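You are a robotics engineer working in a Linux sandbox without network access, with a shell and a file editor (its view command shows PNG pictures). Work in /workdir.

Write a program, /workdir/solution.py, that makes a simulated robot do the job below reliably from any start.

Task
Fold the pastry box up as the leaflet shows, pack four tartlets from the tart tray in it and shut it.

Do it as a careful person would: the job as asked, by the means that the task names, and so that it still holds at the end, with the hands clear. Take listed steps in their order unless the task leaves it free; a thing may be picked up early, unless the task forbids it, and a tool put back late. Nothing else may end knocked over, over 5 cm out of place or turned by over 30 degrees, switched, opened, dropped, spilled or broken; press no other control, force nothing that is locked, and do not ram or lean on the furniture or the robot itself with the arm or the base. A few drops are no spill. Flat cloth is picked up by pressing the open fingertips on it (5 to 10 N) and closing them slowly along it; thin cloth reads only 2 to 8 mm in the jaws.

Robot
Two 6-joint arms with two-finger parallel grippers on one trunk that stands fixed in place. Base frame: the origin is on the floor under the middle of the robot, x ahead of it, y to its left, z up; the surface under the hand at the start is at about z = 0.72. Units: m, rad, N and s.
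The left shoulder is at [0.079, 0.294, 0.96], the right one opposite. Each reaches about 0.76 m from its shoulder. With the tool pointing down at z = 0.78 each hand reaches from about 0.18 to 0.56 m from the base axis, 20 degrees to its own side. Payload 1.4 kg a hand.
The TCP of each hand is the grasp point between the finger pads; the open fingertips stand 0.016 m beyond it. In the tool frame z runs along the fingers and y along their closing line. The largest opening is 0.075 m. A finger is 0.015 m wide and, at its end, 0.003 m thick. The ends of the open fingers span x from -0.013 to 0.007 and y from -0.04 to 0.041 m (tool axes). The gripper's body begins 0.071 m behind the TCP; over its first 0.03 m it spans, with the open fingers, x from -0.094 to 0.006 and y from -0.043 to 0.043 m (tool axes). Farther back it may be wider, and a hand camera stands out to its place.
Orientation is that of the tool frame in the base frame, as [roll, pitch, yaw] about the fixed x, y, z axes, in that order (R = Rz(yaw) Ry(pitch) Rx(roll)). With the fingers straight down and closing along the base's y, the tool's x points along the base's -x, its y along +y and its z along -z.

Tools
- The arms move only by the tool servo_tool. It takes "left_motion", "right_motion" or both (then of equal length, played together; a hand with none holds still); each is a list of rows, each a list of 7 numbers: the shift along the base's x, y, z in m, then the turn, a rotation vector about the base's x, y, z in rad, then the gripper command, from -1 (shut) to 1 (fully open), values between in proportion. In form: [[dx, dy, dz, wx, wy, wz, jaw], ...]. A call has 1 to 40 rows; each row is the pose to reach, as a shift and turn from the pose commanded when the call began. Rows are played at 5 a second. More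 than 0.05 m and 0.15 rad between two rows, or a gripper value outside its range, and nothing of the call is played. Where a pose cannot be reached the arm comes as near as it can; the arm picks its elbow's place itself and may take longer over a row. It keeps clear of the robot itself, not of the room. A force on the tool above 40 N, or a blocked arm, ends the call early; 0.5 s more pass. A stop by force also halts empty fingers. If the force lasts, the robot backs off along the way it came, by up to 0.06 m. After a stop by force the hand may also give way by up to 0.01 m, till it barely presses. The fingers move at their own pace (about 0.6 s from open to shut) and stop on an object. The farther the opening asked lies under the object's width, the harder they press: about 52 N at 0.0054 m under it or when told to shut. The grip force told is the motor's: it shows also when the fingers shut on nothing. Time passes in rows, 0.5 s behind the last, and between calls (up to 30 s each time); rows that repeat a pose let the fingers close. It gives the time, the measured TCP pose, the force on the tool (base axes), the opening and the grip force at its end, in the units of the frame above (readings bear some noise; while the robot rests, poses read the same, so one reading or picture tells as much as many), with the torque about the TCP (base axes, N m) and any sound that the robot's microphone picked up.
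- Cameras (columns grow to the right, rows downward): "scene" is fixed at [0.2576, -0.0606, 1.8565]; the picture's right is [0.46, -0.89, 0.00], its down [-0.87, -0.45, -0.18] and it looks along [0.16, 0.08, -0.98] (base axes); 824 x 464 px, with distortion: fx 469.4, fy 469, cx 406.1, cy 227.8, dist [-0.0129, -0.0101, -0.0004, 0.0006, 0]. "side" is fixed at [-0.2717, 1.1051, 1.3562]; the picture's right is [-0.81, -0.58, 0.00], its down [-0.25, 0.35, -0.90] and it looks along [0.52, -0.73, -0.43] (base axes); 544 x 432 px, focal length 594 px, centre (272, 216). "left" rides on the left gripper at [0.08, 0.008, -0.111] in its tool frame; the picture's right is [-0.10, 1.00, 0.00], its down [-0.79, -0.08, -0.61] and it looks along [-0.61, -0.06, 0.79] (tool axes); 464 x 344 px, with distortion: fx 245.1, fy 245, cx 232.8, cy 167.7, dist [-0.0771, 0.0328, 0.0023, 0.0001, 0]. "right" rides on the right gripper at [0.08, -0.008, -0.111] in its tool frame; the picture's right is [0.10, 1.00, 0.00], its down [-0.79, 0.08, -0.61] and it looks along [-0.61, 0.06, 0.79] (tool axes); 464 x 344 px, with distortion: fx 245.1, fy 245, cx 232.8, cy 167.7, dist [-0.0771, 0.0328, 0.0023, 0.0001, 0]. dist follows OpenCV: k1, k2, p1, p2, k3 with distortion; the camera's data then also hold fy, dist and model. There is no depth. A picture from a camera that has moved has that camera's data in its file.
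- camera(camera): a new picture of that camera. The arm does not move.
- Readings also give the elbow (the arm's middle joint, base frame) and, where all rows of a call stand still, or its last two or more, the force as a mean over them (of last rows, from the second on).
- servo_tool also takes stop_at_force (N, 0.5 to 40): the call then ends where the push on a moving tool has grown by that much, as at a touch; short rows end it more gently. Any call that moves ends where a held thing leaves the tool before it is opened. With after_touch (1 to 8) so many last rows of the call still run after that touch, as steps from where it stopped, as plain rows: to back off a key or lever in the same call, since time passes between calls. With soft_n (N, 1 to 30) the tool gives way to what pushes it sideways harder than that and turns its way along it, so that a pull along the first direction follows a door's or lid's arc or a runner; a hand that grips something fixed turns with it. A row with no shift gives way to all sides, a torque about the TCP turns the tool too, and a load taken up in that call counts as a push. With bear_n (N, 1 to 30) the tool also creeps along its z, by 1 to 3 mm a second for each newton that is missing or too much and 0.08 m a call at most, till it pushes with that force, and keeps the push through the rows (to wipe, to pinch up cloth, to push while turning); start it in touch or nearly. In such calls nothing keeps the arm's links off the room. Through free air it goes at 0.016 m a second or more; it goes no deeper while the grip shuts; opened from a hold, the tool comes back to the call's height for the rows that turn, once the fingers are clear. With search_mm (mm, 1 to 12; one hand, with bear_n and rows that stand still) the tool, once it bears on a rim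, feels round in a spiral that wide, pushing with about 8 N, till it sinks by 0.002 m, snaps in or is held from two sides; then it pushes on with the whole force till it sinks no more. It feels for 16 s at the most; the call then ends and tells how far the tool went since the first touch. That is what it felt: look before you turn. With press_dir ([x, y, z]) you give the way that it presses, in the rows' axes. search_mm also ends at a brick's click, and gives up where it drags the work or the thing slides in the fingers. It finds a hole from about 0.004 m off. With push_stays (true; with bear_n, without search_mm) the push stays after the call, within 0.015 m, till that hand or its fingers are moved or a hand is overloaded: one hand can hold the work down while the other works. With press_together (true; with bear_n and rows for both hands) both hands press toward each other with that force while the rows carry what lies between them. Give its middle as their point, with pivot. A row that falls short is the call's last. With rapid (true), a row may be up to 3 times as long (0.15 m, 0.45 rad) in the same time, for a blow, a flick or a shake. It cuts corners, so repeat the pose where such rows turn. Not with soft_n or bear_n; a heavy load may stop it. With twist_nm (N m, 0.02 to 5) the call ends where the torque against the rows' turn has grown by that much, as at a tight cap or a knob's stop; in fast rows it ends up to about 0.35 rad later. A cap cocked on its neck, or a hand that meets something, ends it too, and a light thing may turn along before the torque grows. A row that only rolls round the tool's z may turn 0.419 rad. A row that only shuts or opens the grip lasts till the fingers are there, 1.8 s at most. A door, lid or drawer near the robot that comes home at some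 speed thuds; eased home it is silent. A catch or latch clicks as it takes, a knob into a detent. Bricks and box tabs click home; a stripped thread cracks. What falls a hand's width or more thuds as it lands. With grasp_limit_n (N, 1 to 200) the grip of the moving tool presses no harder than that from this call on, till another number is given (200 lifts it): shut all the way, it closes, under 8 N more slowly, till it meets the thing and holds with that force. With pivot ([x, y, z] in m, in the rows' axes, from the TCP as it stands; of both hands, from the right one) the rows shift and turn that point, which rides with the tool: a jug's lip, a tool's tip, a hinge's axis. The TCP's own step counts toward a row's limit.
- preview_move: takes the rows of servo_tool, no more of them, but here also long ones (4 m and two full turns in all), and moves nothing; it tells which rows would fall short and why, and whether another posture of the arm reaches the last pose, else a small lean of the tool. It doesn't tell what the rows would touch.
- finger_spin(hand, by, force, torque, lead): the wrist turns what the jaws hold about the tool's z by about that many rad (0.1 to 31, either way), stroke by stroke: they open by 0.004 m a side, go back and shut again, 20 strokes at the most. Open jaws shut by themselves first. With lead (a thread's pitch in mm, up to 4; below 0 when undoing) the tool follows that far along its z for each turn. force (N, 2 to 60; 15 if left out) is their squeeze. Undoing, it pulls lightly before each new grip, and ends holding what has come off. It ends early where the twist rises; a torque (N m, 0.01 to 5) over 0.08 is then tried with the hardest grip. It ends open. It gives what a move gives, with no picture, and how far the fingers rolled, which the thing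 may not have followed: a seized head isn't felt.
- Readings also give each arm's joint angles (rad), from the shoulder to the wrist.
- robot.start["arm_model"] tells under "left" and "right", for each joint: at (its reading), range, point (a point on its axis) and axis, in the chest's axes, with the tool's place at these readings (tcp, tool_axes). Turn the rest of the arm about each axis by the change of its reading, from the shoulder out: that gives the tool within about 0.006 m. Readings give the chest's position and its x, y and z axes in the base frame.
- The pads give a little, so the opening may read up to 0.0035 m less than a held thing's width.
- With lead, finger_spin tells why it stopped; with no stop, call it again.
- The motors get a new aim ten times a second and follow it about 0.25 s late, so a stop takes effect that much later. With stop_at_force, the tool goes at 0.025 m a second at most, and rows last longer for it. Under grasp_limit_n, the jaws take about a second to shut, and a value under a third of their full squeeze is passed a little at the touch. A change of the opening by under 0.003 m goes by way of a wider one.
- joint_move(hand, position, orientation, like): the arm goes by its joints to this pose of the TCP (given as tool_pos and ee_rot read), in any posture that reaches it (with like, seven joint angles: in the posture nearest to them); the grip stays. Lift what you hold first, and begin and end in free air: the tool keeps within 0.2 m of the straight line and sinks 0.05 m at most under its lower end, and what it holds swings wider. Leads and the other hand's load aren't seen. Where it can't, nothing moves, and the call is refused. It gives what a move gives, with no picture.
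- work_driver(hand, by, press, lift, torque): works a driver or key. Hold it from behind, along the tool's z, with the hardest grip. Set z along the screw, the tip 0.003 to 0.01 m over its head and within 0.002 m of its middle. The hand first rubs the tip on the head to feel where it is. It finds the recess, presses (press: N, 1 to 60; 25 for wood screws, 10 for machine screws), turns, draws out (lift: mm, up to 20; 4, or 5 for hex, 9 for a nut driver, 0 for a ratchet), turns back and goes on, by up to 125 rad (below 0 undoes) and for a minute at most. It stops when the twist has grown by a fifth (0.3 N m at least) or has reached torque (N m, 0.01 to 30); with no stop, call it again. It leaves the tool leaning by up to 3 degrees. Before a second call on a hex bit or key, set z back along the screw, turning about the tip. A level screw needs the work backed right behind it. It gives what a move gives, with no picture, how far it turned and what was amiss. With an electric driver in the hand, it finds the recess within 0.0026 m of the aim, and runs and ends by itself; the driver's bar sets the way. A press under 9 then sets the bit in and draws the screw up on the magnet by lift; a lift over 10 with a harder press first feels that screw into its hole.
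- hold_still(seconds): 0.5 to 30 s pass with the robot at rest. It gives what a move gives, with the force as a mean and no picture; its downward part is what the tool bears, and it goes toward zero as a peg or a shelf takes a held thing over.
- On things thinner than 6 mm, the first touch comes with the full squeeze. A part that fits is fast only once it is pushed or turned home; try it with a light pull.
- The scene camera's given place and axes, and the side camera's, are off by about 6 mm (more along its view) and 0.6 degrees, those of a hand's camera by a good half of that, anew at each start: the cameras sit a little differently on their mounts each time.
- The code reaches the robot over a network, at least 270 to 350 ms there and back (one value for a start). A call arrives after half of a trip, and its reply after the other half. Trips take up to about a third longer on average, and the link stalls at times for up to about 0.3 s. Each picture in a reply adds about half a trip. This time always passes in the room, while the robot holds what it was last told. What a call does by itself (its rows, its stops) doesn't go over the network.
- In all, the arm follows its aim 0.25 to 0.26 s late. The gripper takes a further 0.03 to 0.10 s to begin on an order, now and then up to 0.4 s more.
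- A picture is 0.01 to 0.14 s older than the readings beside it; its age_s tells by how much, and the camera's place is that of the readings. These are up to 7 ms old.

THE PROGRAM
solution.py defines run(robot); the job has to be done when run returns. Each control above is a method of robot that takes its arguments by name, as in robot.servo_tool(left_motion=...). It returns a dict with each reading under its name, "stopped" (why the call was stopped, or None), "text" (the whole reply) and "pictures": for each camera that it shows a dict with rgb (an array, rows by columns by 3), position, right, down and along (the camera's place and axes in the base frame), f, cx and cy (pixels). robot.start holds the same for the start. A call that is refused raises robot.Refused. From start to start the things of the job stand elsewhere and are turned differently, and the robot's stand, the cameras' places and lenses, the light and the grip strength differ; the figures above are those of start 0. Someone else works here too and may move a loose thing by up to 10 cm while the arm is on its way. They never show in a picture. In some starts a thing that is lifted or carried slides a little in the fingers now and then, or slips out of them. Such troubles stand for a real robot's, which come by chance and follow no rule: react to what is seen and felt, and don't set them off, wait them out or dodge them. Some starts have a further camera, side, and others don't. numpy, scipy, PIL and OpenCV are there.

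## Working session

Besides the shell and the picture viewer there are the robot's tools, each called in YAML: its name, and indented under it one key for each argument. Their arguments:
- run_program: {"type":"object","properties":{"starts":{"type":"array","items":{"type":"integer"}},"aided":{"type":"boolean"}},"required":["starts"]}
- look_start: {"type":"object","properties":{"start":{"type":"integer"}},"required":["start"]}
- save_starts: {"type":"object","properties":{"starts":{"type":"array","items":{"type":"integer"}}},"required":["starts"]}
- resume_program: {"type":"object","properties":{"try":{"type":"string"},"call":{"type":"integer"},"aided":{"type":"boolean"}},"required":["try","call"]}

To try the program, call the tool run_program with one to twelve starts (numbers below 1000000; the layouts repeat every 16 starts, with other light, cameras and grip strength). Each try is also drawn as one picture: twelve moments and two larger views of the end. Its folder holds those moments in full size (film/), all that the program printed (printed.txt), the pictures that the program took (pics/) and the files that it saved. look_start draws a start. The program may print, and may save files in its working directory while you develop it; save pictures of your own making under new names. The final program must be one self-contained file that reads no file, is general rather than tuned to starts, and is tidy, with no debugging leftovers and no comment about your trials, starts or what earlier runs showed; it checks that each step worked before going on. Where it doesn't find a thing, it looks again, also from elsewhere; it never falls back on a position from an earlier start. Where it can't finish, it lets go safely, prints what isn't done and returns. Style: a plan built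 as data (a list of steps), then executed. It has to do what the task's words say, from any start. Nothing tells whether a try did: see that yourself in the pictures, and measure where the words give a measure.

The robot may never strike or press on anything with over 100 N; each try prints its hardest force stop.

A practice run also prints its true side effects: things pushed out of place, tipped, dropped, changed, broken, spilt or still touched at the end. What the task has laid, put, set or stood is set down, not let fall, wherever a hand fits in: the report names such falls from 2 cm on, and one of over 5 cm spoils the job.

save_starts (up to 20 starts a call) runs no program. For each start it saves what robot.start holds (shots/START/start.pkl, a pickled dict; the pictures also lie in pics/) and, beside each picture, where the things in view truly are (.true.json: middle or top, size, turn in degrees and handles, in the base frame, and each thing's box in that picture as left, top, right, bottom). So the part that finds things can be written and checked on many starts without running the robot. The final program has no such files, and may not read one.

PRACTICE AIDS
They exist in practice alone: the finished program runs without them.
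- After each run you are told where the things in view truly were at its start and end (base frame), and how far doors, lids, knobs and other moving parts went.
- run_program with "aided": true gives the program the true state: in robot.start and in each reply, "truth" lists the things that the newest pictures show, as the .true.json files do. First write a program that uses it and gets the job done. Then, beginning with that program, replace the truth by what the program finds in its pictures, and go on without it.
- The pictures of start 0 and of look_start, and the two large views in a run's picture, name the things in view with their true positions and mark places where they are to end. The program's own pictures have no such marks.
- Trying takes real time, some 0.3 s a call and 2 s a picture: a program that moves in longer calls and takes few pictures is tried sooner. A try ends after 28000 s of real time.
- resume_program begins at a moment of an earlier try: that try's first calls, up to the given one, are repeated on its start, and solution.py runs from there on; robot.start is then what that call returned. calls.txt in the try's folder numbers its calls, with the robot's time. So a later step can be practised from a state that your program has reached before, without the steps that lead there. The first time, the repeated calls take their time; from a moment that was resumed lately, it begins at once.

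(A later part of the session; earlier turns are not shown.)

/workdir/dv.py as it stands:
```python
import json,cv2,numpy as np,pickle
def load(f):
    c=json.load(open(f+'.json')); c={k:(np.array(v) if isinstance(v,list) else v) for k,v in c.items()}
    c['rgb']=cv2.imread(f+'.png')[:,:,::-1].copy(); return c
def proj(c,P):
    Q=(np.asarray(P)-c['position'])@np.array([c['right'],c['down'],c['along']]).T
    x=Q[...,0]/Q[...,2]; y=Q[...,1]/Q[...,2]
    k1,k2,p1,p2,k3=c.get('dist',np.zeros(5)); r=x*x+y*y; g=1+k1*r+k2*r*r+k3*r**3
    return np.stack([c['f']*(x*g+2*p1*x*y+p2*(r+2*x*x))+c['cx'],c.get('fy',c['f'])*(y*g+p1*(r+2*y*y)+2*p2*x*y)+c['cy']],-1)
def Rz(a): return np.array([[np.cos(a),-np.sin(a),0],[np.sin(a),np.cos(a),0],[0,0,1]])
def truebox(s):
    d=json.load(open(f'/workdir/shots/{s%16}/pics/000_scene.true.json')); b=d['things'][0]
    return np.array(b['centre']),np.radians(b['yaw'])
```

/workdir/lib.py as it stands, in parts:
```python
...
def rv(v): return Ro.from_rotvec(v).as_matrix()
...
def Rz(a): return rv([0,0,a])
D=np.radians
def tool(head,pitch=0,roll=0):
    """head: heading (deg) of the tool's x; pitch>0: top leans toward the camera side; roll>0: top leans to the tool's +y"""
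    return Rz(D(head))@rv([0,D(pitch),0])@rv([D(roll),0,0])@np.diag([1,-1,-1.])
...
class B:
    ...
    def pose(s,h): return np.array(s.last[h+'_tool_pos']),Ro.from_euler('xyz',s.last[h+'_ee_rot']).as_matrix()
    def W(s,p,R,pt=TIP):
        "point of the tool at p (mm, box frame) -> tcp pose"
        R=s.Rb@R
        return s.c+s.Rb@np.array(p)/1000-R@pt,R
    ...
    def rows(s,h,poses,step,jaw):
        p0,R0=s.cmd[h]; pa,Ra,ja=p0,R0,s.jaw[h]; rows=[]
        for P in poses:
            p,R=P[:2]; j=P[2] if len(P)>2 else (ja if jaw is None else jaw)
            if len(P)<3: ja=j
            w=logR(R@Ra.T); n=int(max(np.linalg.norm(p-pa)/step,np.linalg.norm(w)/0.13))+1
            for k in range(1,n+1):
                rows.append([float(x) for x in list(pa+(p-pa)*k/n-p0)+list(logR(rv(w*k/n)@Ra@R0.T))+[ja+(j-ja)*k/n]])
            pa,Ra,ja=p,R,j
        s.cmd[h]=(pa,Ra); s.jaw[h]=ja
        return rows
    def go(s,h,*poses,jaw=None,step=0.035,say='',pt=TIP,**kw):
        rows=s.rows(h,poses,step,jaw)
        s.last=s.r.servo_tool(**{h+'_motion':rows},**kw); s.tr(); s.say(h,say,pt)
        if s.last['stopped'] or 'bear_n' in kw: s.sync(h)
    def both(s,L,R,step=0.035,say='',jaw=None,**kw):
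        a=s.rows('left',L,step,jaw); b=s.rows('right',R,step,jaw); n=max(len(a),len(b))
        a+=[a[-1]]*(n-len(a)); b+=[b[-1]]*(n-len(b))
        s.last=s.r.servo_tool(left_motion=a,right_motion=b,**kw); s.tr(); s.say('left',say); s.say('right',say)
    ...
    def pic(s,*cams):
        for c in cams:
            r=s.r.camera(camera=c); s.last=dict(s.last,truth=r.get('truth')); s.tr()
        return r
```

resume_program:
  try: "003_start9"
  call: 12
  aided: true

```text
start 9: the program ran to its end; ended at 41 s after 26 calls; force stops 0; side effects: tart box is still touched; picture: runs/004_start9/film.png
truly, at the start (base frame, m): pastry box middle [0.423, 0.003, 0.721], turned 8.0 degrees; tartlet middle [0.617, -0.223, 0.733], turned 126.0 degrees; pastry box inside top [0.423, 0.005, 0.723], turned 8.0 degrees; tartlet middle [0.541, -0.232, 0.733], turned 149.0 degrees; tartlet middle [0.689, -0.198, 0.733], turned 103.0 degrees; tartlet middle [0.468, -0.257, 0.733], turned 172.0 degrees; pastry box left front ear middle [0.338, -0.115, 0.721], turned to 0.0 degrees (shut 90.0, open 0.0); pastry box left side middle [0.324, -0.01, 0.721], turned to 0.0 degrees (shut 90.0, open 0.0); pastry box left back ear middle [0.31, 0.094, 0.721], turned to 0.0 degrees (shut 90.0, open 0.0); pastry box inner wall middle [0.443, -0.144, 0.721], turned to 0.0 degrees (shut 90.0, open 0.0); pastry box wall top middle [0.44, -0.123, 0.721], turned to 0.0 degrees (shut 90.0, open 0.0); pastry box front wall middle [0.437, -0.101, 0.721], turned to -0.0 degrees (shut 90.0, open 0.0); pastry box back wall middle [0.409, 0.108, 0.721], turned to -0.0 degrees (shut 90.0, open 0.0); pastry box left lid wing middle [0.305, 0.197, 0.721], turned to 0.0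 degrees (shut 90.0, open 0.0); pastry box lid middle [0.395, 0.207, 0.721], turned to 0.0 degrees (shut 90.0, open 0.0); tart tray middle [0.579, -0.227, 0.724], turned 103.0 degrees
truly, at the end (base frame, m): pastry box middle [0.417, 0.001, 0.721], turned 13.0 degrees; tartlet middle [0.617, -0.223, 0.733], turned 126.0 degrees; pastry box inside top [0.416, 0.003, 0.723], turned 13.0 degrees; tartlet middle [0.541, -0.232, 0.733], turned 149.0 degrees; tartlet middle [0.689, -0.198, 0.733], turned 103.0 degrees; tartlet middle [0.468, -0.257, 0.733], turned 172.0 degrees; pastry box front wall middle [0.44, -0.102, 0.722], turned to 0.0 degrees (shut 90.0, open 0.0); pastry box wall top middle [0.445, -0.123, 0.722], turned to -0.0 degrees (shut 90.0, open 0.0); pastry box right back ear middle [0.492, 0.125, 0.722], turned to 0.0 degrees (shut 90.0, open 0.0); pastry box inner wall middle [0.449, -0.144, 0.722], turned to -0.0 degrees (shut 90.0, open 0.0); pastry box right front ear middle [0.537, -0.081, 0.722], turned to 0.0 degrees (shut 90.0, open 0.0); pastry box right side middle [0.515, 0.023, 0.721], turned to 0.0 degrees (shut 90.0, open 0.0); pastry box back wall middle [0.394, 0.104, 0.722], turned to -0.0 degrees (shut 90.0, open 0.0); pastry box left front ear middle [0.342, -0.124, 0.722], turned to 0.0 degrees (shut 90.0, open 0.0); pastry box right lid wing middle [0.46, 0.224, 0.721], turned to 0.0 degrees (shut 90.0, open 0.0); pastry box left side middle [0.319, -0.021, 0.722], turned to 0.0 degrees (shut 90.0, open 0.0)
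truly, parts that move: pastry box left front ear turns from 90 (shut) to 0 (open) degrees: 0 at the start, 0 to 0 on the way, 0 at the end; pastry box left side turns from 90 (shut) to 0 (open) degrees: 0 at the start, 0 to 0 on the way, 0 at the end; pastry box left back ear turns from 90 (shut) to 0 (open) degrees: 0 at the start, 0 to 0 on the way, -0 at the end; pastry box inner wall turns from 90 (shut) to 0 (open) degrees: 0 at the start, 0 to 0 on the way, -0 at the end; pastry box wall top turns from 90 (shut) to 0 (open) degrees: 0 at the start, 0 to 0 on the way, -0 at the end; pastry box front wall turns from 90 (shut) to 0 (open) degrees: -0 at the start, -0 to -0 on the way, 0 at the end; pastry box back wall turns from 90 (shut) to 0 (open) degrees: -0 at the start, -0.1 to -0 on the way, -0 at the end; pastry box left lid wing turns from 90 (shut) to 0 (open) degrees: 0 at the start, 0 to 0 on the way, -0 at the end
16s  l tip [131.   58.4  37.2] err [-10.3  -1.8   5.5] [-0.3 -3.1  0.6] F [-3.   2.2  0.6] w74.7 | box [0. 0. 1.] 8.0 0   left hand out of reach, approached as far as the arm can: row 9 (row 9: joint 4 at its end (1 is at the shoulder); short by 0.014 m and 0.035 rad)
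17s z10 l tip [115.6  64.1   1.3] err [-19.7   3.4  -8.6] [ 1.2 -0.4  0.5] F [ 6.3 -3.2  0. ] w74.7 | box [0. 0. 1.] 8.0 0   
18s z3 l tip [121.   61.6   6.7] err [-14.8   1.2   2.8] [ 0.4 -1.8  0.4] F [1.3 0.1 1.2] w74.6 | box [0. 1. 1.] 8.0 0   
19s z-3 l tip [120.6  61.5   6.2] err [-15.3   1.1   8.3] [ 0.4 -1.9  0.5] F [-2.3  0.4  3.1] w74.6 | box [0. 1. 1.] 8.0 0   
21s x122 l tip [119.2  60.5   7.5] err [-4.5  0.4  8.3] [-0.7 -3.9  0.6] F [ 7.9 -1.5  2.6] w74.7 | box [0. 1. 1.] 8.0 0   
22s x114 l tip [116.6  60.8   7.3] err [0.6 0.7 7.5] [-1.1 -4.7  0.8] F [ 3.9 -0.3  1.4] w74.7 | box [0. 1. 1.] 8.0 0   
24s x106 l tip [115.5  60.    7.7] err [7.  0.1 7. ] [-1.6 -6.   1. ] F [5.4 0.2 2.2] w74.5 | box [0. 0. 1.] 8.0 0   
26s a10 l tip [113.4  61.2   7.8] err [4.9 1.2 2.3] [-1.3 -5.5  0.9] F [ 3.3 -0.8  0. ] w74.5 | box [-1.  0.  2.] 9.0 0   
28s a20 l tip [104.9  60.    8.4] err [-1.9  0.  -1.4] [-0.7 -4.4  0.5] F [ 1.5 -0.6 -1.2] w74.5 | box [-6. -1.  1.] 12.0 0   
29s a30 l tip [95.3 63.5 10.9] err [-9.2  3.1 -2.6] [ 0.3 -2.9  0.5] F [ 6.4 -3.1 -0.7] w74.5 | box [-6. -1.  1.] 13.0 0   
31s a45 l tip [86.6 63.8 16.1] err [-13.5   3.2  -2.9] [ 0.8 -1.9  0.5] F [ 2.  -0.6 -0.5] w74.5 | box [-6. -1.  1.] 13.0 0   
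33s a60 l tip [79.8 64.5 21.2] err [-14.9   3.9  -2.4] [ 1.  -1.6  0.4] F [ 2.3 -0.1 -1.4] w74.5 | box [-6. -1.  1.] 13.0 0   
35s a75 l tip [73.9 64.3 23.9] err [-14.9   3.6  -2.8] [ 1.  -1.7  0.4] F [ 1.6 -0.8  0.2] w74.5 | box [-6. -1.  1.] 13.0 0   
37s a90 l tip [66.9 64.6 25. ] err [-15.4   3.9  -2.7] [ 1.1 -1.8  0.4] F [ 1.6 -0.3  0.1] w74.5 | box [-6. -1.  1.] 13.0 0   
40s  l tip [120.6  61.4  31.7] err [-15.4   0.8   0.8] [ 0.6 -2.   0.6] F [-6.6  2.4  1.2] w74.5 | box [-6. -1.  1.] 13.0 0
```

```bash
cd /workdir; python3 - <<'E'
from dv import *
T=[]
S=0.0035
for s in range(16):
    c=load(f'shots/{s}/pics/000_scene')
    X,Y=np.meshgrid(np.arange(0.95,-.0,-S),np.arange(.8,-.6,-S),indexing='ij')
    uv=proj(c,np.stack([X,Y,0*X+0.722],-1)).astype(np.float32)
    im=cv2.remap(c['rgb'],uv[...,0],uv[...,1],cv2.INTER_LINEAR)[:,:,::-1]
    im=np.clip(im*(130/np.median(c['rgb'])),0,255).astype(np.uint8)
    px=lambda x,y:(int((0.8-y)/S),int((0.95-x)/S))
    for y in(.3,-.3):
        cv2.circle(im,px(.06,y),int(.54/S),(0,255,0),1); cv2.circle(im,px(.06,y),3,(0,255,0),-1)
    for x in np.arange(0,1,.1):
        for y in np.arange(-.6,.8,.1): cv2.circle(im,px(x,y),1 if abs(y)>.01 else 2,(255,0,0),-1)
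    cv2.putText(im,str(s),(3,16),0,.6,(0,255,255),2); T.append(im)
cv2.imwrite('v/a.png',np.vstack([np.hstack(T[i:i+4]) for i in range(0,16,4)]))
E
```

```text
(no output)
```

View /workdir/v/a.png

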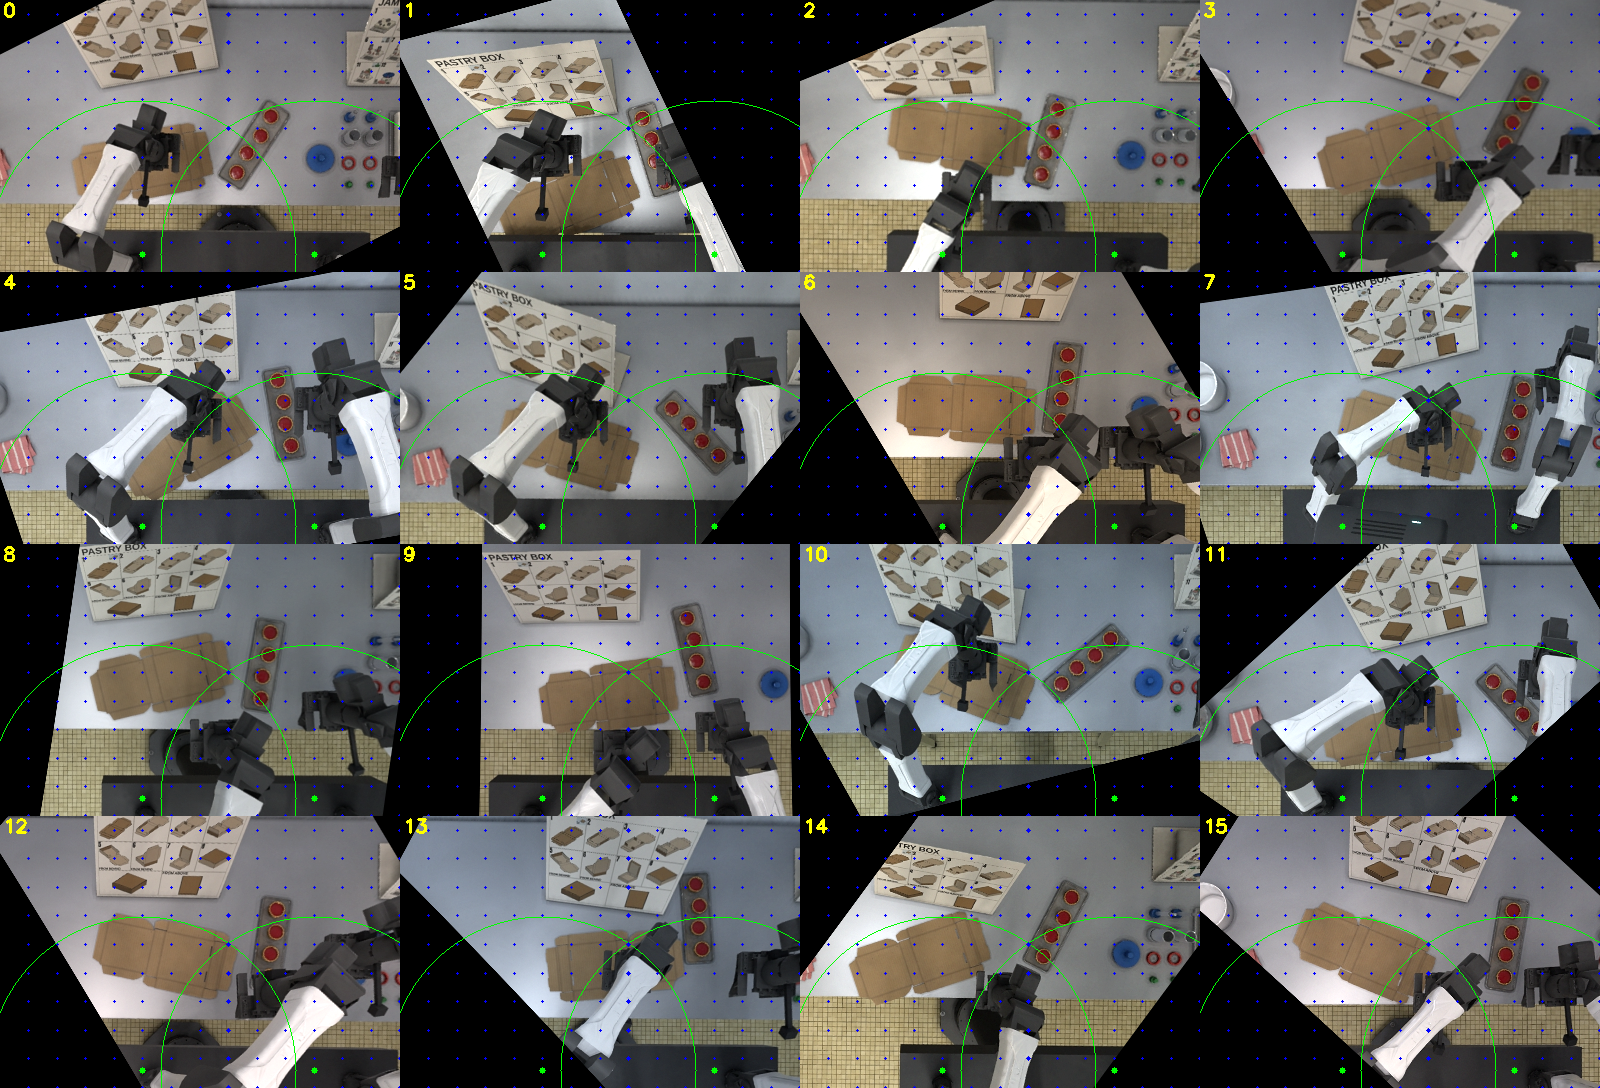

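```bash
cd /workdir; python3 - <<'E'
import pickle,numpy as np
from lib import *
for s in (0,5,9):
  d=pickle.load(open(f'shots/{s}/start.pkl','rb'))
  for h in('left','right'):
    m=d['arm_model'][h]; P=np.array(m['point']);A=np.array(m['axis']);at=np.array(m['at']); tcp=np.array(m['tcp']);R=np.array(m['tool_axes']).T
    # bring to reference config
    ref=np.array([0,0,0,np.pi/2,np.pi/2,np.pi/2,0])
    P=P.copy();A=A.copy()
    for i in range(7):
        if i==2: continue
        Q=rv(A[i]/np.linalg.norm(A[i])*(ref[i]-at[i]))
        P[i+1:]=(P[i+1:]-P[i])@Q.T+P[i]; A[i+1:]=A[i+1:]@Q.T; tcp=Q@(tcp-P[i])+P[i]; R=Q@R
    print(s,h,d['chest position'],P[[0,1,3,4,5,6]].ravel(),tcp); print('   ',A[[0,1,3,4,5,6]].round(2).ravel(),R.round(3).ravel())
E
python3 - <<'E'
import pickle
for s in range(16):
    d=pickle.load(open(f'/workdir/shots/{s}/start.pkl','rb')); p=d['pictures']
    print(s,d['left_tool_pos'],d['right_tool_pos'],d['chest position'][2],p['scene']['position'],p['scene']['f'],p['scene']['rgb'].shape[:2],p['left']['f'],p['left']['rgb'].shape[:2], 'side' in p)
E
```

```text
0 left [-0.0, 0.0, 0.9599] [ 0.06    0.3    -0.0409  0.08    0.2999 -0.      0.0801  0.3     0.264   0.325   0.3     0.324   0.3644  0.3     0.25    0.3249  0.3     0.2147] [0.281  0.3    0.0837]
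    [ 0.  0. -1. -0.  1.  0. -0.  1. -0. -0.  1. -0.  1.  0.  0.  0.  0.  1.] [-1.  0. -0.  0.  1. -0.  0. -0. -1.]
0 right [-0.0, 0.0, 0.9599] [ 0.06   -0.3    -0.0409  0.08   -0.3    -0.      0.08   -0.2999  0.264   0.325  -0.3     0.3241  0.3645 -0.3     0.2501  0.325  -0.3     0.2148] [ 0.281  -0.3     0.0837]
    [ 0.  0.  1. -0.  1.  0. -0.  1. -0. -0.  1. -0. -1.  0. -0.  0.  0. -1.] [-1.  0.  0. -0.  1.  0. -0. -0. -1.]
5 left [-0.0001, -0.0002, 0.96] [ 0.06    0.3    -0.0409  0.08    0.2999  0.      0.08    0.2999  0.2641  0.325   0.3     0.3239  0.3646  0.3     0.25    0.325   0.2999  0.2147] [0.2811 0.2999 0.0837]
    [ 0.  0. -1. -0.  1.  0. -0.  1. -0. -0.  1. -0.  1.  0.  0. -0. -0.  1.] [-1. -0.  0. -0.  1.  0.  0.  0. -1.]
5 right [-0.0001, -0.0002, 0.96] [ 0.06   -0.3    -0.0409  0.08   -0.3    -0.      0.08   -0.3     0.264   0.325  -0.3     0.324   0.3645 -0.3     0.2499  0.325  -0.3     0.2147] [ 0.2811 -0.3     0.0837]
    [ 0.  0.  1. -0.  1.  0. -0.  1. -0. -0.  1. -0. -1. -0. -0.  0. -0. -1.] [-1. -0.  0.  0.  1. -0. -0. -0. -1.]
9 left [0.0, 0.0002, 0.96] [ 0.06    0.3    -0.0409  0.08    0.3     0.      0.08    0.3     0.264   0.325   0.3     0.324   0.3645  0.3     0.25    0.325   0.3     0.2147] [0.2809 0.3    0.0837]
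    [ 0.  0. -1.  0.  1.  0.  0.  1.  0.  0.  1.  0.  1. -0.  0. -0.  0.  1.] [-1.  0.  0.  0.  1. -0. -0. -0. -1.]
9 right [0.0, 0.0002, 0.96] [ 0.06   -0.3    -0.0409  0.08   -0.3     0.      0.08   -0.3     0.2639  0.3249 -0.3     0.324   0.3645 -0.3001  0.2499  0.325  -0.3     0.2147] [ 0.281  -0.3     0.0837]
    [ 0.  0.  1.  0.  1.  0.  0.  1.  0.  0.  1. -0. -1.  0.  0. -0. -0. -1.] [-1.  0. -0. -0.  1. -0.  0. -0. -1.]
0 [0.3467, 0.1927, 0.9318] [0.2738, -0.448, 1.003] 0.9599 [ 0.2576 -0.0606  1.8565] 469.4 (464, 824) 245.1 (344, 464) True
1 [0.372, 0.1389, 0.9319] [0.3589, -0.1657, 0.9315] 0.9601 [ 0.4354 -0.1151  1.6651] 627.4 (464, 824) 245.1 (344, 464) True
2 [0.2902, 0.164, 0.9884] [0.3309, -0.5205, 0.9324] 0.96 [0.4704 0.0275 1.9107] 415.8 (464, 824) 245.1 (344, 464) True
3 [0.2737, 0.0171, 0.9333] [0.3429, -0.2914, 0.933] 0.9601 [0.3156 0.3495 1.7207] 392.0 (464, 824) 245.1 (344, 464) True
4 [0.3255, 0.0758, 0.9334] [0.3265, -0.2208, 1.0093] 0.96 [ 0.1761 -0.0419  1.7163] 512.5 (464, 824) 245.1 (344, 464) True
5 [0.3225, 0.0868, 0.9332] [0.3421, -0.264, 1.0025] 0.96 [ 0.1741 -0.1044  1.7762] 451.7 (464, 824) 245.1 (344, 464) True
6 [0.2618, 0.0819, 1.0091] [0.2995, -0.148, 0.9691] 0.9598 [0.3632 0.2917 1.6861] 473.5 (464, 824) 245.1 (344, 464) True
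7 [0.2705, -0.0342, 0.9324] [0.3851, -0.394, 0.9309] 0.96 [-0.0081 -0.1111  2.0686] 627.4 (464, 824) 245.1 (344, 464) True
8 [0.3014, 0.1472, 0.9706] [0.3616, -0.1594, 0.9326] 0.96 [0.5242 0.3537 1.7222] 434.9 (464, 824) 245.1 (344, 464) True
9 [0.2737, 0.0159, 0.9839] [0.3169, -0.2364, 0.9532] 0.96 [ 0.5356 -0.0159  1.7372] 438.0 (464, 824) 245.1 (344, 464) True
10 [0.3721, 0.1327, 0.932] [0.2391, -0.4904, 1.017] 0.9602 [ 0.0476 -0.1019  1.8176] 627.4 (464, 824) 245.1 (344, 464) True
11 [0.2737, -0.0092, 0.9335] [0.3456, -0.3386, 0.933] 0.96 [ 0.1285 -0.2168  1.7423] 627.4 (464, 824) 245.1 (344, 464) True
12 [0.262, 0.0747, 1.0156] [0.3607, -0.1598, 0.9526] 0.96 [0.2508 0.4192 1.7012] 485.8 (464, 824) 245.1 (344, 464) True
13 [0.328, 0.0704, 0.9323] [0.3105, -0.2439, 0.9925] 0.9601 [0.2593 0.2278 1.6642] 449.7 (464, 824) 245.1 (344, 464) True
14 [0.3575, 0.1686, 0.9324] [0.3569, -0.488, 0.9333] 0.9599 [0.6467 0.4069 1.8515] 541.1 (464, 824) 245.1 (344, 464) True
15 [0.273, 0.0303, 0.9611] [0.2943, -0.2628, 0.9327] 0.96 [0.2795 0.1798 1.8061] 552.0 (464, 824) 245.1 (344, 464) True
```

```bash
cd /workdir; cat >> lib.py <<'E'
SIDE={'left':1,'right':-1}
LO=np.array([-2.583,-1.536,0.035,-1.536,0.035,-2.059]); HI=np.array([3.019,2.059,3.054,1.536,3.107,2.059])
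def ik(h,p,R):
    "returns joints (own sign convention: azimuth, q2,q4,q5,q6,q7), stretch (m)"
    w=p-R@[0.044,0,0.1663]-[0.06,0.3*SIDE[h],0.96]
    az=np.arctan2(w[1],w[0]); Q=Rz(-az)@R; z=Q[:,2]
    out=np.arctan2(z[0],-z[2]); side=np.arcsin(z[1])
    r=np.hypot(w[0],w[1])-0.02-0.074*np.sin(out); v=w[2]+0.074*np.cos(out)
    d=np.hypot(r,v); a,b=0.264,0.2522
    bend=np.arccos(np.clip((d*d-a*a-b*b)/(2*a*b),-1,1))
    q2=np.arctan2(r,v)-np.arctan2(b*np.sin(bend),a+b*np.cos(bend)); q4=bend+0.2402
    q5=np.pi-q2-q4-out
    M=(rv([0,-out,0])@rv([side,0,0])@np.diag([-1,1,-1.])).T@Q
    return np.array([az,q2,q4,q5,np.pi/2+side,np.arctan2(M[1,0],M[0,0])]),d
def ok(h,p,R):
    q,d=ik(h,p,R); return d<0.508 and (q>LO+0.03).all() and (q<HI-0.03).all()
E
python3 - <<'E'
import pickle
from lib import *
for s in (0,5):
  d=pickle.load(open(f'shots/{s}/start.pkl','rb'))
  for h in('left','right'):
    print(ik(h,np.array(d[h+'_tool_pos']),Ro.from_euler('xyz',d[h+'_ee_rot']).as_matrix()),d[h+'_joint angles'])
print(ik('right',np.array([0.3298, -0.0501, 0.8492]),Ro.from_euler('xyz',[-3.142, 0.495, -1.571]).as_matrix()),[0.66, 0.305, 0.0, 2.025, 0.492, 1.185, -0.848])
E
python3 - <<'E'
import re
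s=open('/workdir/lib.py').read()
s=s.replace("            p,R=P[:2]; j=","            p,R=P[:2]\n            if not ok(h,p,R): print('!! reach',h,ik(h,p,R))\n            j=")
open('/workdir/lib.py','w').write(s)
E
cat > solution.py <<'E'
import sys; sys.path.insert(0,'/workdir')
from lib import *
def run(robot):
    b=B(robot); W=b.W
    F=np.array([-0.003,-0.0375,0.016])
    RL=tool(90,20,-20); RR=tool(-100,25)
    b.both([W([-140,40,40],RL,F)+(1,)],[W([30,-70,40],RR)+(-1,)])
    b.go('right',W([30,-70,-12],RR),step=0.01)
    for z in (10,3,-3,-6): b.go('left',W([-135,40,z],RL,F),say=f'z{z}',pt=F)
    for x in (-120,-112,-104): b.go('left',W([x,40,-4],RL,F),say=f'x{x}',step=0.003,pt=F)
    b.pic('left','side')
    for a in (10,20,30,45,60,75,90):
        b.go('left',W([-81.5-22*np.cos(D(a)),40,-3+30*np.sin(D(a))],RL,F),say=f'a{a}',step=0.003,pt=F)
        if a in(30,60,90): b.pic('left','side')
    b.go('left',W([-135,40,30],RL,F),step=0.01,pt=F)
    b.pic('left','side')
E
```

```text
(array([-0.3174,  0.2979,  1.6723,  1.1665,  1.5783, -0.3168]), np.float64(0.38950514985068807)) [0.318, 0.297, 0.0, 1.674, 1.166, 1.578, 0.318]
(array([-0.5136,  0.0881,  1.6419,  1.4004,  1.5569, -0.5121]), np.float64(0.39460723626087146)) [-0.515, 0.087, 0.0, 1.644, 1.398, 1.585, -0.511]
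(array([-0.6044,  0.3896,  1.5428,  1.1975,  1.5624, -0.6008]), np.float64(0.41060022091702425)) [0.604, 0.389, 0.0, 1.545, 1.196, 1.562, 0.6]
(array([0.1067, 0.2128, 1.4991, 1.4241, 1.5768, 0.1083]), np.float64(0.4173305354338492)) [0.106, 0.211, 0.0, 1.501, 1.424, 1.564, 0.106]
(array([ 0.6604,  0.3057,  2.0241,  0.4922,  1.9556, -0.8475]), np.float64(0.32424052195965736)) [0.66, 0.305, 0.0, 2.025, 0.492, 1.185, -0.848]
```

run_program:
  starts: [7]
  aided: true

```text
start 7: the program ran to its end; ended at 32 s after 27 calls; force stops 0; side effects: tart box is still touched; picture: runs/005_start7/film.png
truly, at the start (base frame, m): pastry box middle [0.352, -0.018, 0.721], turned -15.0 degrees; tartlet middle [0.374, -0.299, 0.733], turned 121.0 degrees; pastry box inside top [0.352, -0.016, 0.723], turned -15.0 degrees; tartlet middle [0.521, -0.337, 0.733], turned 75.0 degrees; tartlet middle [0.299, -0.287, 0.733], turned 144.0 degrees; tartlet middle [0.446, -0.326, 0.733], turned 98.0 degrees; pastry box left side middle [0.255, 0.008, 0.721], turned to 0.0 degrees (shut 90.0, open 0.0); pastry box left front ear middle [0.227, -0.094, 0.721], turned to 0.0 degrees (shut 90.0, open 0.0); tart tray middle [0.41, -0.312, 0.724], turned 75.0 degrees; pastry box front wall middle [0.324, -0.12, 0.721], turned to -0.0 degrees (shut 90.0, open 0.0); hopper lid middle [0.36, -0.507, 0.736], turned -90.0 degrees; pastry box wall top middle [0.318, -0.141, 0.721], turned to 0.0 degrees (shut 90.0, open 0.0); pastry box inner wall middle [0.313, -0.161, 0.721], turned to 0.0 degrees (shut 90.0, open 0.0); pastry box left back ear middle [0.283, 0.109, 0.721], turned to 0.0 degrees (shut 90.0, open 0.0); pastry box back wall middle [0.379, 0.084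, 0.721], turned to -0.0 degrees (shut 90.0, open 0.0); pastry box right side middle [0.448, -0.044, 0.721], turned to 0.0 degrees (shut 90.0, open 0.0)
truly, at the end (base frame, m): pastry box middle [0.352, -0.017, 0.721], turned -15.0 degrees; tartlet middle [0.374, -0.299, 0.733], turned 121.0 degrees; pastry box inside top [0.353, -0.015, 0.723], turned -15.0 degrees; tartlet middle [0.521, -0.337, 0.733], turned 75.0 degrees; tartlet middle [0.299, -0.287, 0.733], turned 144.0 degrees; tartlet middle [0.446, -0.326, 0.733], turned 98.0 degrees; pastry box front wall middle [0.325, -0.119, 0.721], turned to 0.0 degrees (shut 90.0, open 0.0); pastry box wall top middle [0.319, -0.14, 0.722], turned to -0.0 degrees (shut 90.0, open 0.0); pastry box right front ear middle [0.421, -0.145, 0.722], turned to 0.0 degrees (shut 90.0, open 0.0); pastry box left back ear middle [0.283, 0.11, 0.722], turned to -0.0 degrees (shut 90.0, open 0.0); pastry box left side middle [0.256, 0.009, 0.722], turned to 0.0 degrees (shut 90.0, open 0.0); pastry box inner wall middle [0.314, -0.161, 0.722], turned to -0.0 degrees (shut 90.0, open 0.0); pastry box right side middle [0.449, -0.043, 0.721], turned to 0.0 degrees (shut 90.0, open 0.0); pastry box back wall middle [0.38, 0.085, 0.722], turned to -0.0 degrees (shut 90.0, open 0.0); pastry box left front ear middle [0.229, -0.094, 0.722], turned to 0.0 degrees (shut 90.0, open 0.0); pastry box left lid wing middle [0.318, 0.207, 0.722], turned to -0.0 degrees (shut 90.0, open 0.0)
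truly, parts that move: pastry box left side turns from 90 (shut) to 0 (open) degrees: 0 at the start, 0 to 0 on the way, 0 at the end; pastry box left front ear turns from 90 (shut) to 0 (open) degrees: 0 at the start, 0 to 0 on the way, 0 at the end; pastry box front wall turns from 90 (shut) to 0 (open) degrees: -0 at the start, -0 to -0 on the way, 0 at the end; pastry box wall top turns from 90 (shut) to 0 (open) degrees: 0 at the start, 0 to 0 on the way, -0 at the end; pastry box inner wall turns from 90 (shut) to 0 (open) degrees: 0 at the start, 0 to 0 on the way, -0 at the end; pastry box left back ear turns from 90 (shut) to 0 (open) degrees: 0 at the start, 0 to 0 on the way, -0 at the end; pastry box back wall turns from 90 (shut) to 0 (open) degrees: -0 at the start, -0 to -0 on the way, -0 at the end; pastry box right side turns from 90 (shut) to 0 (open) degrees: 0 at the start, 0 to 0 on the way, 0 at the end
 F [ 2.9 -1.5 -0.9] w75.1 | box [0. 0. 1.] -15.0 0   left hand out of reach, approached as far as the arm can: row 14 (row 14: the arm would meet the robot's body; short by 0.003 m and 0.035 rad)
4s  r tip [ 31.2 -71.3  42.1] err [ 1.1 -1.3  2.1] [-0.1 -0.2 -0.4] F [-0.4 -0.5  0.9] w0.0 | box [0. 0. 1.] -15.0 0   left hand out of reach, approached as far as the arm can: row 14 (row 14: the arm would meet the robot's body; short by 0.003 m and 0.035 rad)
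6s  r tip [ 32.  -69.6   4.5] err [ 1.9  0.4 16.5] [ 0.1 -0.3 -0.3] F [-4.4 -5.9 16. ] w0.0 | box [0. 0. 1.] -15.0 0   
7s z10 l tip [-134.3   36.5   15. ] err [ 0.3 -2.5  4.9] [-0.1 -0.   1.9] F [-0.4 -0.8  2.5] w75.1 | box [0. 0. 1.] -15.0 0   
8s z3 l tip [-133.7   37.2    7.4] err [ 0.9 -1.8  4.3] [0.  0.1 2. ] F [-0.4  0.3  2.3] w75.1 | box [0. 0. 1.] -15.0 0   
9s z-3 l tip [-134.5   37.5    3.9] err [ 0.1 -1.5  6.8] [0.  0.2 1.9] F [-2.4  0.4  8. ] w75.0 | box [0. 0. 1.] -15.0 0   
10s z-6 l tip [-134.4   37.7    3.7] err [ 0.2 -1.3  9.6] [0.  0.2 2.1] F [-4.3  1.4 12.8] w75.0 | box [0. 0. 1.] -15.0 0   
12s x-120 l tip [-133.4   38.8    3.6] err [-12.4  -0.2   5.9] [-0.2  3.1  1.7] F [-5.   3.4 13.5] w75.1 | box [0. 0. 1.] -15.0 0   
13s x-112 l tip [-132.6   38.8    3.3] err [-19.   -0.2   4.7] [-0.2  4.6  1.6] F [-7.6  3.9 17.8] w75.1 | box [0. 0. 1.] -15.0 0   
15s x-104 l tip [-132.1   39.1    3.4] err [-25.8   0.    3.8] [-0.4  6.4  1.4] F [-9.   2.3 15.5] w75.1 | box [0. 0. 1.] -15.0 0   
17s a10 l tip [-108.8   35.7    9. ] err [-5.2 -3.2  5.6] [-0.7  1.8  1.6] F [-0.5  0.9  2.2] w75.1 | box [0. 0. 1.] -15.0 0   
18s a20 l tip [-105.    36.1   10.2] err [-2.7 -2.9  2.3] [-0.4  1.   1.6] F [ 0.1 -0.1 -1.5] w75.1 | box [-0.  1.  1.] -15.0 0   
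20s a30 l tip [-103.3   37.4   12.3] err [-2.6 -1.6 -0.4] [-0.2  1.2  1.6] F [ 0.5 -0.4 -0.8] w75.1 | box [-0.  1.  1.] -15.0 0   
22s a45 l tip [-98.7  36.9  18.4] err [-1.7 -2.1 -0.3] [-0.2  0.8  1.8] F [ 0.4 -0.1 -0.9] w75.1 | box [-0.  1.  1.] -15.0 0   
24s a60 l tip [-94.5  37.5  23.5] err [-2.  -1.6  0.1] [-0.   0.8  1.8] F [ 0.6 -0.2 -1.5] w75.1 | box [-0.  1.  1.] -15.0 0   
26s a75 l tip [-88.3  38.   26.7] err [-1.2 -1.1  0.4] [0.1 0.7 1.9] F [-0.7  0.1 -0.4] w75.1 | box [-0.  1.  1.] -15.0 0   
28s a90 l tip [-80.4  37.6  30.6] err [ 0.7 -1.3  3.4] [-0.1  0.2  2.1] F [-1.  -1.   0.1] w75.1 | box [-0.  1.  1.] -15.0 0   
30s  l tip [-135.4   38.2   31.7] err [-0.3 -1.   1.2] [0.1 0.9 1.7] F [ 2.8 -1.1 -1.7] w75.1 | box [-0.  1.  1.] -15.0 0
```

```bash
cd /workdir; cat > vis.py <<'E'
import numpy as np, cv2
from scipy.spatial.transform import Rotation as Ro
def rv(v): return Ro.from_rotvec(v).as_matrix()
def mirror(P): return [(-x,y) for x,y in P][::-1]
def sym(P): return P+mirror(P)
SIDEP=[(81.5,-83),(118.5,-83),(118.5,83),(81.5,83)]
FE=[(84.5,-83),(84.5,-130),(106,-130),(117.5,-110),(117.5,-83)]
BE=[(84.5,83),(117.5,83),(117.5,107),(106,127),(84.5,127)]
WING=[(76.5,128),(88,135),(105,160),(105,268),(76.5,279)]
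PANELS={ # name: parent, point of the hinge, axis, outline (mm)
 'base':(None,None,None,sym([(81.5,-86.5),(81.5,86.5)])),
 'RS':('base',(81.5,0),(0,-1),SIDEP),'LS':('base',(-81.5,0),(0,1),mirror(SIDEP)),
 'RFE':('RS',(0,-83),(-1,0),FE),'LFE':('LS',(0,-83),(-1,0),mirror(FE)),
 'RBE':('RS',(0,83),(1,0),BE),'LBE':('LS',(0,83),(1,0),mirror(BE)),
 'FW':('base',(0,-86.5),(-1,0),sym([(82,-123.5),(82,-86.5)])),
 'WT':('FW',(0,-123.5),(-1,0),sym([(78,-130.5),(78,-123.5)])),
 'IW':('WT',(0,-130.5),(-1,0),sym([(77,-166),(78,-130.5)])),
 'BW':('base',(0,86.5),(1,0),sym([(81,86.5),(81,123.5)])),
 'LID':('BW',(0,123.5),(1,0),sym([(76.5,123.5),(76.5,286)])),
 'RW':('LID',(76.5,0),(0,-1),WING),'LW':('LID',(-76.5,0),(0,1),mirror(WING)),
 'TUCK':('LID',(0,286),(1,0),sym([(72,286),(60,315)])),
}
HALF=0.0015
NAMES=list(PANELS)
def frames(ang):
    F={'base':(np.eye(3),np.zeros(3))}
    for n,(par,pt,ax,_) in PANELS.items():
        if par is None: continue
        R=rv(np.radians(ang.get(n,0))*np.array([*ax,0.])); o=np.array([pt[0]/1e3,pt[1]/1e3,HALF]); Rp,tp=F[par]
        F[n]=(Rp@R,Rp@(o-R@o)+tp)
    return F
def project(c,P):
    Q=(np.asarray(P)-c['position'])@np.array([c['right'],c['down'],c['along']]).T
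    z=np.maximum(Q[...,2],1e-3); x=Q[...,0]/z; y=Q[...,1]/z
    k1,k2,p1,p2,k3=c.get('dist',np.zeros(5)); r=np.minimum(x*x+y*y,2.0); g=1+k1*r+k2*r*r+k3*r**3
    return np.stack([c['f']*(x*g+2*p1*x*y+p2*(r+2*x*x))+c['cx'],c.get('fy',c['f'])*(y*g+p1*(r+2*y*y)+2*p2*x*y)+c['cy']],-1)
def _samples():
    S=[]
    for k,n in enumerate(NAMES):
        P=np.array(PANELS[n][3])/1e3
        for a,b in zip(P,np.roll(P,-1,0)):
            L=np.linalg.norm(b-a); t=(b-a)/L; m=max(1,int(L/0.004))
            for u in (np.arange(m)+.5)/m: S.append([k,*(a+(b-a)*u),*t])
    return np.array(S)
SAMP=_samples(); SK=SAMP[:,0].astype(int)
POLY=[np.array(PANELS[n][3])/1e3 for n in NAMES]
def hits(F,eye,d):
    "nearest distance along rays d at which a panel is met, and which"
    best=np.full(len(d),np.inf); who=np.full(len(d),-1)
    for k,n in enumerate(NAMES):
        R,t=F[n]; e=(eye-t)@R; v=d@R; P=POLY[k]; E=np.roll(P,-1,0)-P
        for z in (0,2*HALF):
            s=(z-e[2])/np.where(np.abs(v[:,2])<1e-9,1e-9,v[:,2]); q=e[:2]+s[:,None]*v[:,:2]
            ins=((q[:,None,1]-P[:,1])*E[:,0]-(q[:,None,0]-P[:,0])*E[:,1]>=0).all(1)&(s>0)&(s<best)
            best[ins]=s[ins]; who[ins]=k
    return best,who
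def place(F,k,P):
    R=np.array([F[n][0] for n in NAMES])[k]; t=np.array([F[n][1] for n in NAMES])[k]
    return np.einsum('nij,nj->ni',R,P)+t
def contour(c,Rb,tb,ang):
    "points of the outline against the background: panel, point in it, pixel, outward normal in the picture"
    F=frames(ang); eye=(c['position']-tb)@Rb
    e=np.array([(eye-F[n][1])@F[n][0] for n in NAMES])[SK]
    T=np.c_[SAMP[:,3:5],np.zeros(len(SK))]; N=np.c_[T[:,1],-T[:,0],T[:,2]]
    P=np.c_[SAMP[:,1:3],np.zeros(len(SK))]
    facing=((e-P)*N).sum(1)>0; P[:,2]=np.where(facing==(e[:,2]>HALF),0,2*HALF)
    X=place(F,SK,P); tan=place(F,SK,P+T)-X; out=place(F,SK,P+N)-X
    d=X-eye; dist=np.linalg.norm(d,axis=1); d/=dist[:,None]
    side=np.cross(d,tan); side/=np.linalg.norm(side,axis=1)[:,None]+1e-9; side*=np.sign((side*out).sum(1))[:,None]
    uv=project(c,X@Rb.T+tb); t2=project(c,(X+1e-4*tan)@Rb.T+tb)-uv; n=np.c_[t2[:,1],-t2[:,0]]; n/=np.linalg.norm(n,axis=1)[:,None]+1e-12
    n*=np.sign(((project(c,(X+1e-4*side)@Rb.T+tb)-uv)*n).sum(1))[:,None]
    h,w=c['rgb'].shape[:2]
    keep=(uv>3).all(1)&(uv<[w-4,h-4]).all(1)&((X@Rb.T+tb-c['position'])@c['along']>0.02)
    i=np.flatnonzero(keep)
    free=np.isinf(hits(F,eye,d[i]+side[i]*1.5/c['f'])[0])&np.isinf(hits(F,eye,d[i]+side[i]*4/c['f'])[0])
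    i=i[free]
    return SK[i],P[i],uv[i],n[i]
def cardness(rgb):
    "+1 on card, -1 on the background, 0 where the dark hands hide it"
    im=cv2.GaussianBlur(rgb.astype(np.float32),(0,0),0.7); L=np.log(im+4)
    a=L[...,0]-L[...,1]; b=L[...,1]-L[...,2]
    seed=(a>0.13)&(a<0.5)&(b>0.2)&(b<0.7)&(im[...,0]>25)
    a0,b0,v0=(np.median(x[seed]) for x in(a,b,im[...,0])) if seed.sum()>50 else (0.25,0.35,100)
    s=np.minimum((a-a0+0.13)/0.07,(a+b-a0-b0+0.27)/0.12); s=np.minimum(s,(a0+0.25-a)/0.07)
    s=np.clip(s,-1,1)
    dark=np.clip((0.62*v0-im[...,1])/(0.12*v0),0,1)
    return np.where(s<0,s*(1-dark),s).astype(np.float32)
def sample(im,uv): return cv2.remap(im,uv[...,0].astype(np.float32),uv[...,1].astype(np.float32),cv2.INTER_LINEAR,borderValue=0)
def fit(c,Rb,tb,ang={},free=(),reach=(30,20,12,8,5,3),sp=0.02,sr=0.08,sa=20):
    C=c.setdefault('card',None); C=c['card']=cardness(c['rgb']) if C is None else C
    ang=dict(ang); a0=np.array([ang.get(n,0) for n in free],float); R0,t0=Rb,tb; x=np.zeros(6+len(free)); piv=c['position']+0.15*c['along']
    sig=np.r_[[sp]*3,[sr]*3,[sa]*len(free)]
    def state(x):
        Q=rv(x[3:6]); return Q@R0,Q@(t0-piv)+piv+x[:3],{**ang,**dict(zip(free,a0+x[6:]))}
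    for r in reach:
        k,P,uv,n=contour(c,*state(x))
        if len(k)<10: return None
        W=4; s=np.arange(-r-W,r+W+.1,0.5); prof=sample(C,uv[:,None]+s[None,:,None]*n[:,None])
        cs=np.c_[np.zeros(len(k)),np.cumsum(prof,1)]; m=2*W; j=np.arange(m,len(s)-m)
        inn=(cs[:,j]-cs[:,j-m])/m; out=(cs[:,j+m+1]-cs[:,j+1])/m
        sc=inn-out-0.3*(s[j]/r)**2; bi=sc.argmax(1); rows=np.arange(len(k))
        good=(inn[rows,bi]>0.3)&(out[rows,bi]<-0.3); tgt=uv+s[j][bi][:,None]*n
        seen=np.abs(prof).mean(1)>0.6; total=seen.sum()
        k,P,n,tgt=k[good],P[good],n[good],tgt[good]
        if len(k)<10: return None
        def res(x):
            R,t,a=state(x); return ((project(c,place(frames(a),k,P)@R.T+t)-tgt)*n).sum(1)
        for it in range(3):
            e=res(x); J=np.stack([(res(x+np.eye(len(x))[i]*sig[i]*1e-3)-e)/1e-3 for i in range(len(x))],1)
            w=1/(1+(e/(0.3*r))**2)**2/max(1.5,0.3*r)**2
            H=J.T@(J*w[:,None])+np.eye(len(x)); x=x-sig*np.linalg.solve(H,J.T@(w*e)+x/sig)
    e=res(x); R,t,a=state(x)
    return dict(R=R,t=t,ang=a,n=int((abs(e)<1.5).sum()),of=int(total),rms=float(np.sqrt(np.mean(np.minimum(e**2,4)))),sd=sig*np.sqrt(np.diag(np.linalg.inv(H))),k=k,P=P,e=e)
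def draw(c,R,t,ang,sc=2):
    im=c['rgb'][:,:,::-1]; im=(255*np.clip(im/np.percentile(im,99.5),0,1)**0.75).astype(np.uint8); im=cv2.resize(im,None,fx=sc,fy=sc,interpolation=cv2.INTER_CUBIC)
    F=frames(ang); uv=project(c,place(F,SK,np.c_[SAMP[:,1:3],np.full(len(SK),HALF)])@R.T+t)
    for p in uv:
        if abs(p).max()<2000: cv2.circle(im,tuple(((p+.5)*sc-.5).round().astype(int)),0,(255,0,0),-1)
    for p in contour(c,R,t,ang)[2]: cv2.circle(im,tuple(((p+.5)*sc-.5).round().astype(int)),1,(0,0,255),-1)
    return im
E
cat > solution.py <<'E'
import sys,pickle; sys.path.insert(0,'/workdir')
from lib import *
def run(robot):
    b=B(robot); W=b.W; log=[]
    def shot(h,p,R):
        P=W(p,R)
        if not ok(h,*P): print('skip',p); return
        b.r.servo_tool; rows=b.rows(h,[P],0.045,-1); b.last=robot.servo_tool(**{h+'_motion':rows}); r=b.pic(h)
        log.append((h,b.pose(h),b.last[h+'_joint angles'],r['pictures'][h],b.c,b.Rb))
    b.go('right',(np.array([.3,-.4,.95]),tool(180)))
    for p,R in [([0,0,150],tool(150)),([0,0,60],tool(150)),([0,-80,100],tool(90)),([0,-80,100],tool(90,25)),([70,-60,40],tool(90,0,20)),([70,-60,40],tool(90,0,-20)),([0,60,120],tool(180)),([0,60,120],tool(240)),([0,200,120],tool(240)),([0,200,120],tool(180)),([0,200,120],tool(90)),([80,100,60],tool(180,30)),([0,0,150],tool(150))]: shot('left',p,R)
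    b.go('left',(np.array([.3,.4,.95]),tool(180)))
    for p,R in [([0,0,150],tool(210)),([0,-60,60],tool(210)),([0,-80,100],tool(270)),([0,0,100],tool(270,25)),([70,-60,40],tool(270,0,20)),([70,-60,40],tool(270,0,-20)),([0,-60,120],tool(180)),([0,-60,120],tool(130)),([0,0,150],tool(210))]: shot('right',p,R)
    pickle.dump(log,open('cal.pkl','wb'))
E
```

```text
(no output)
```

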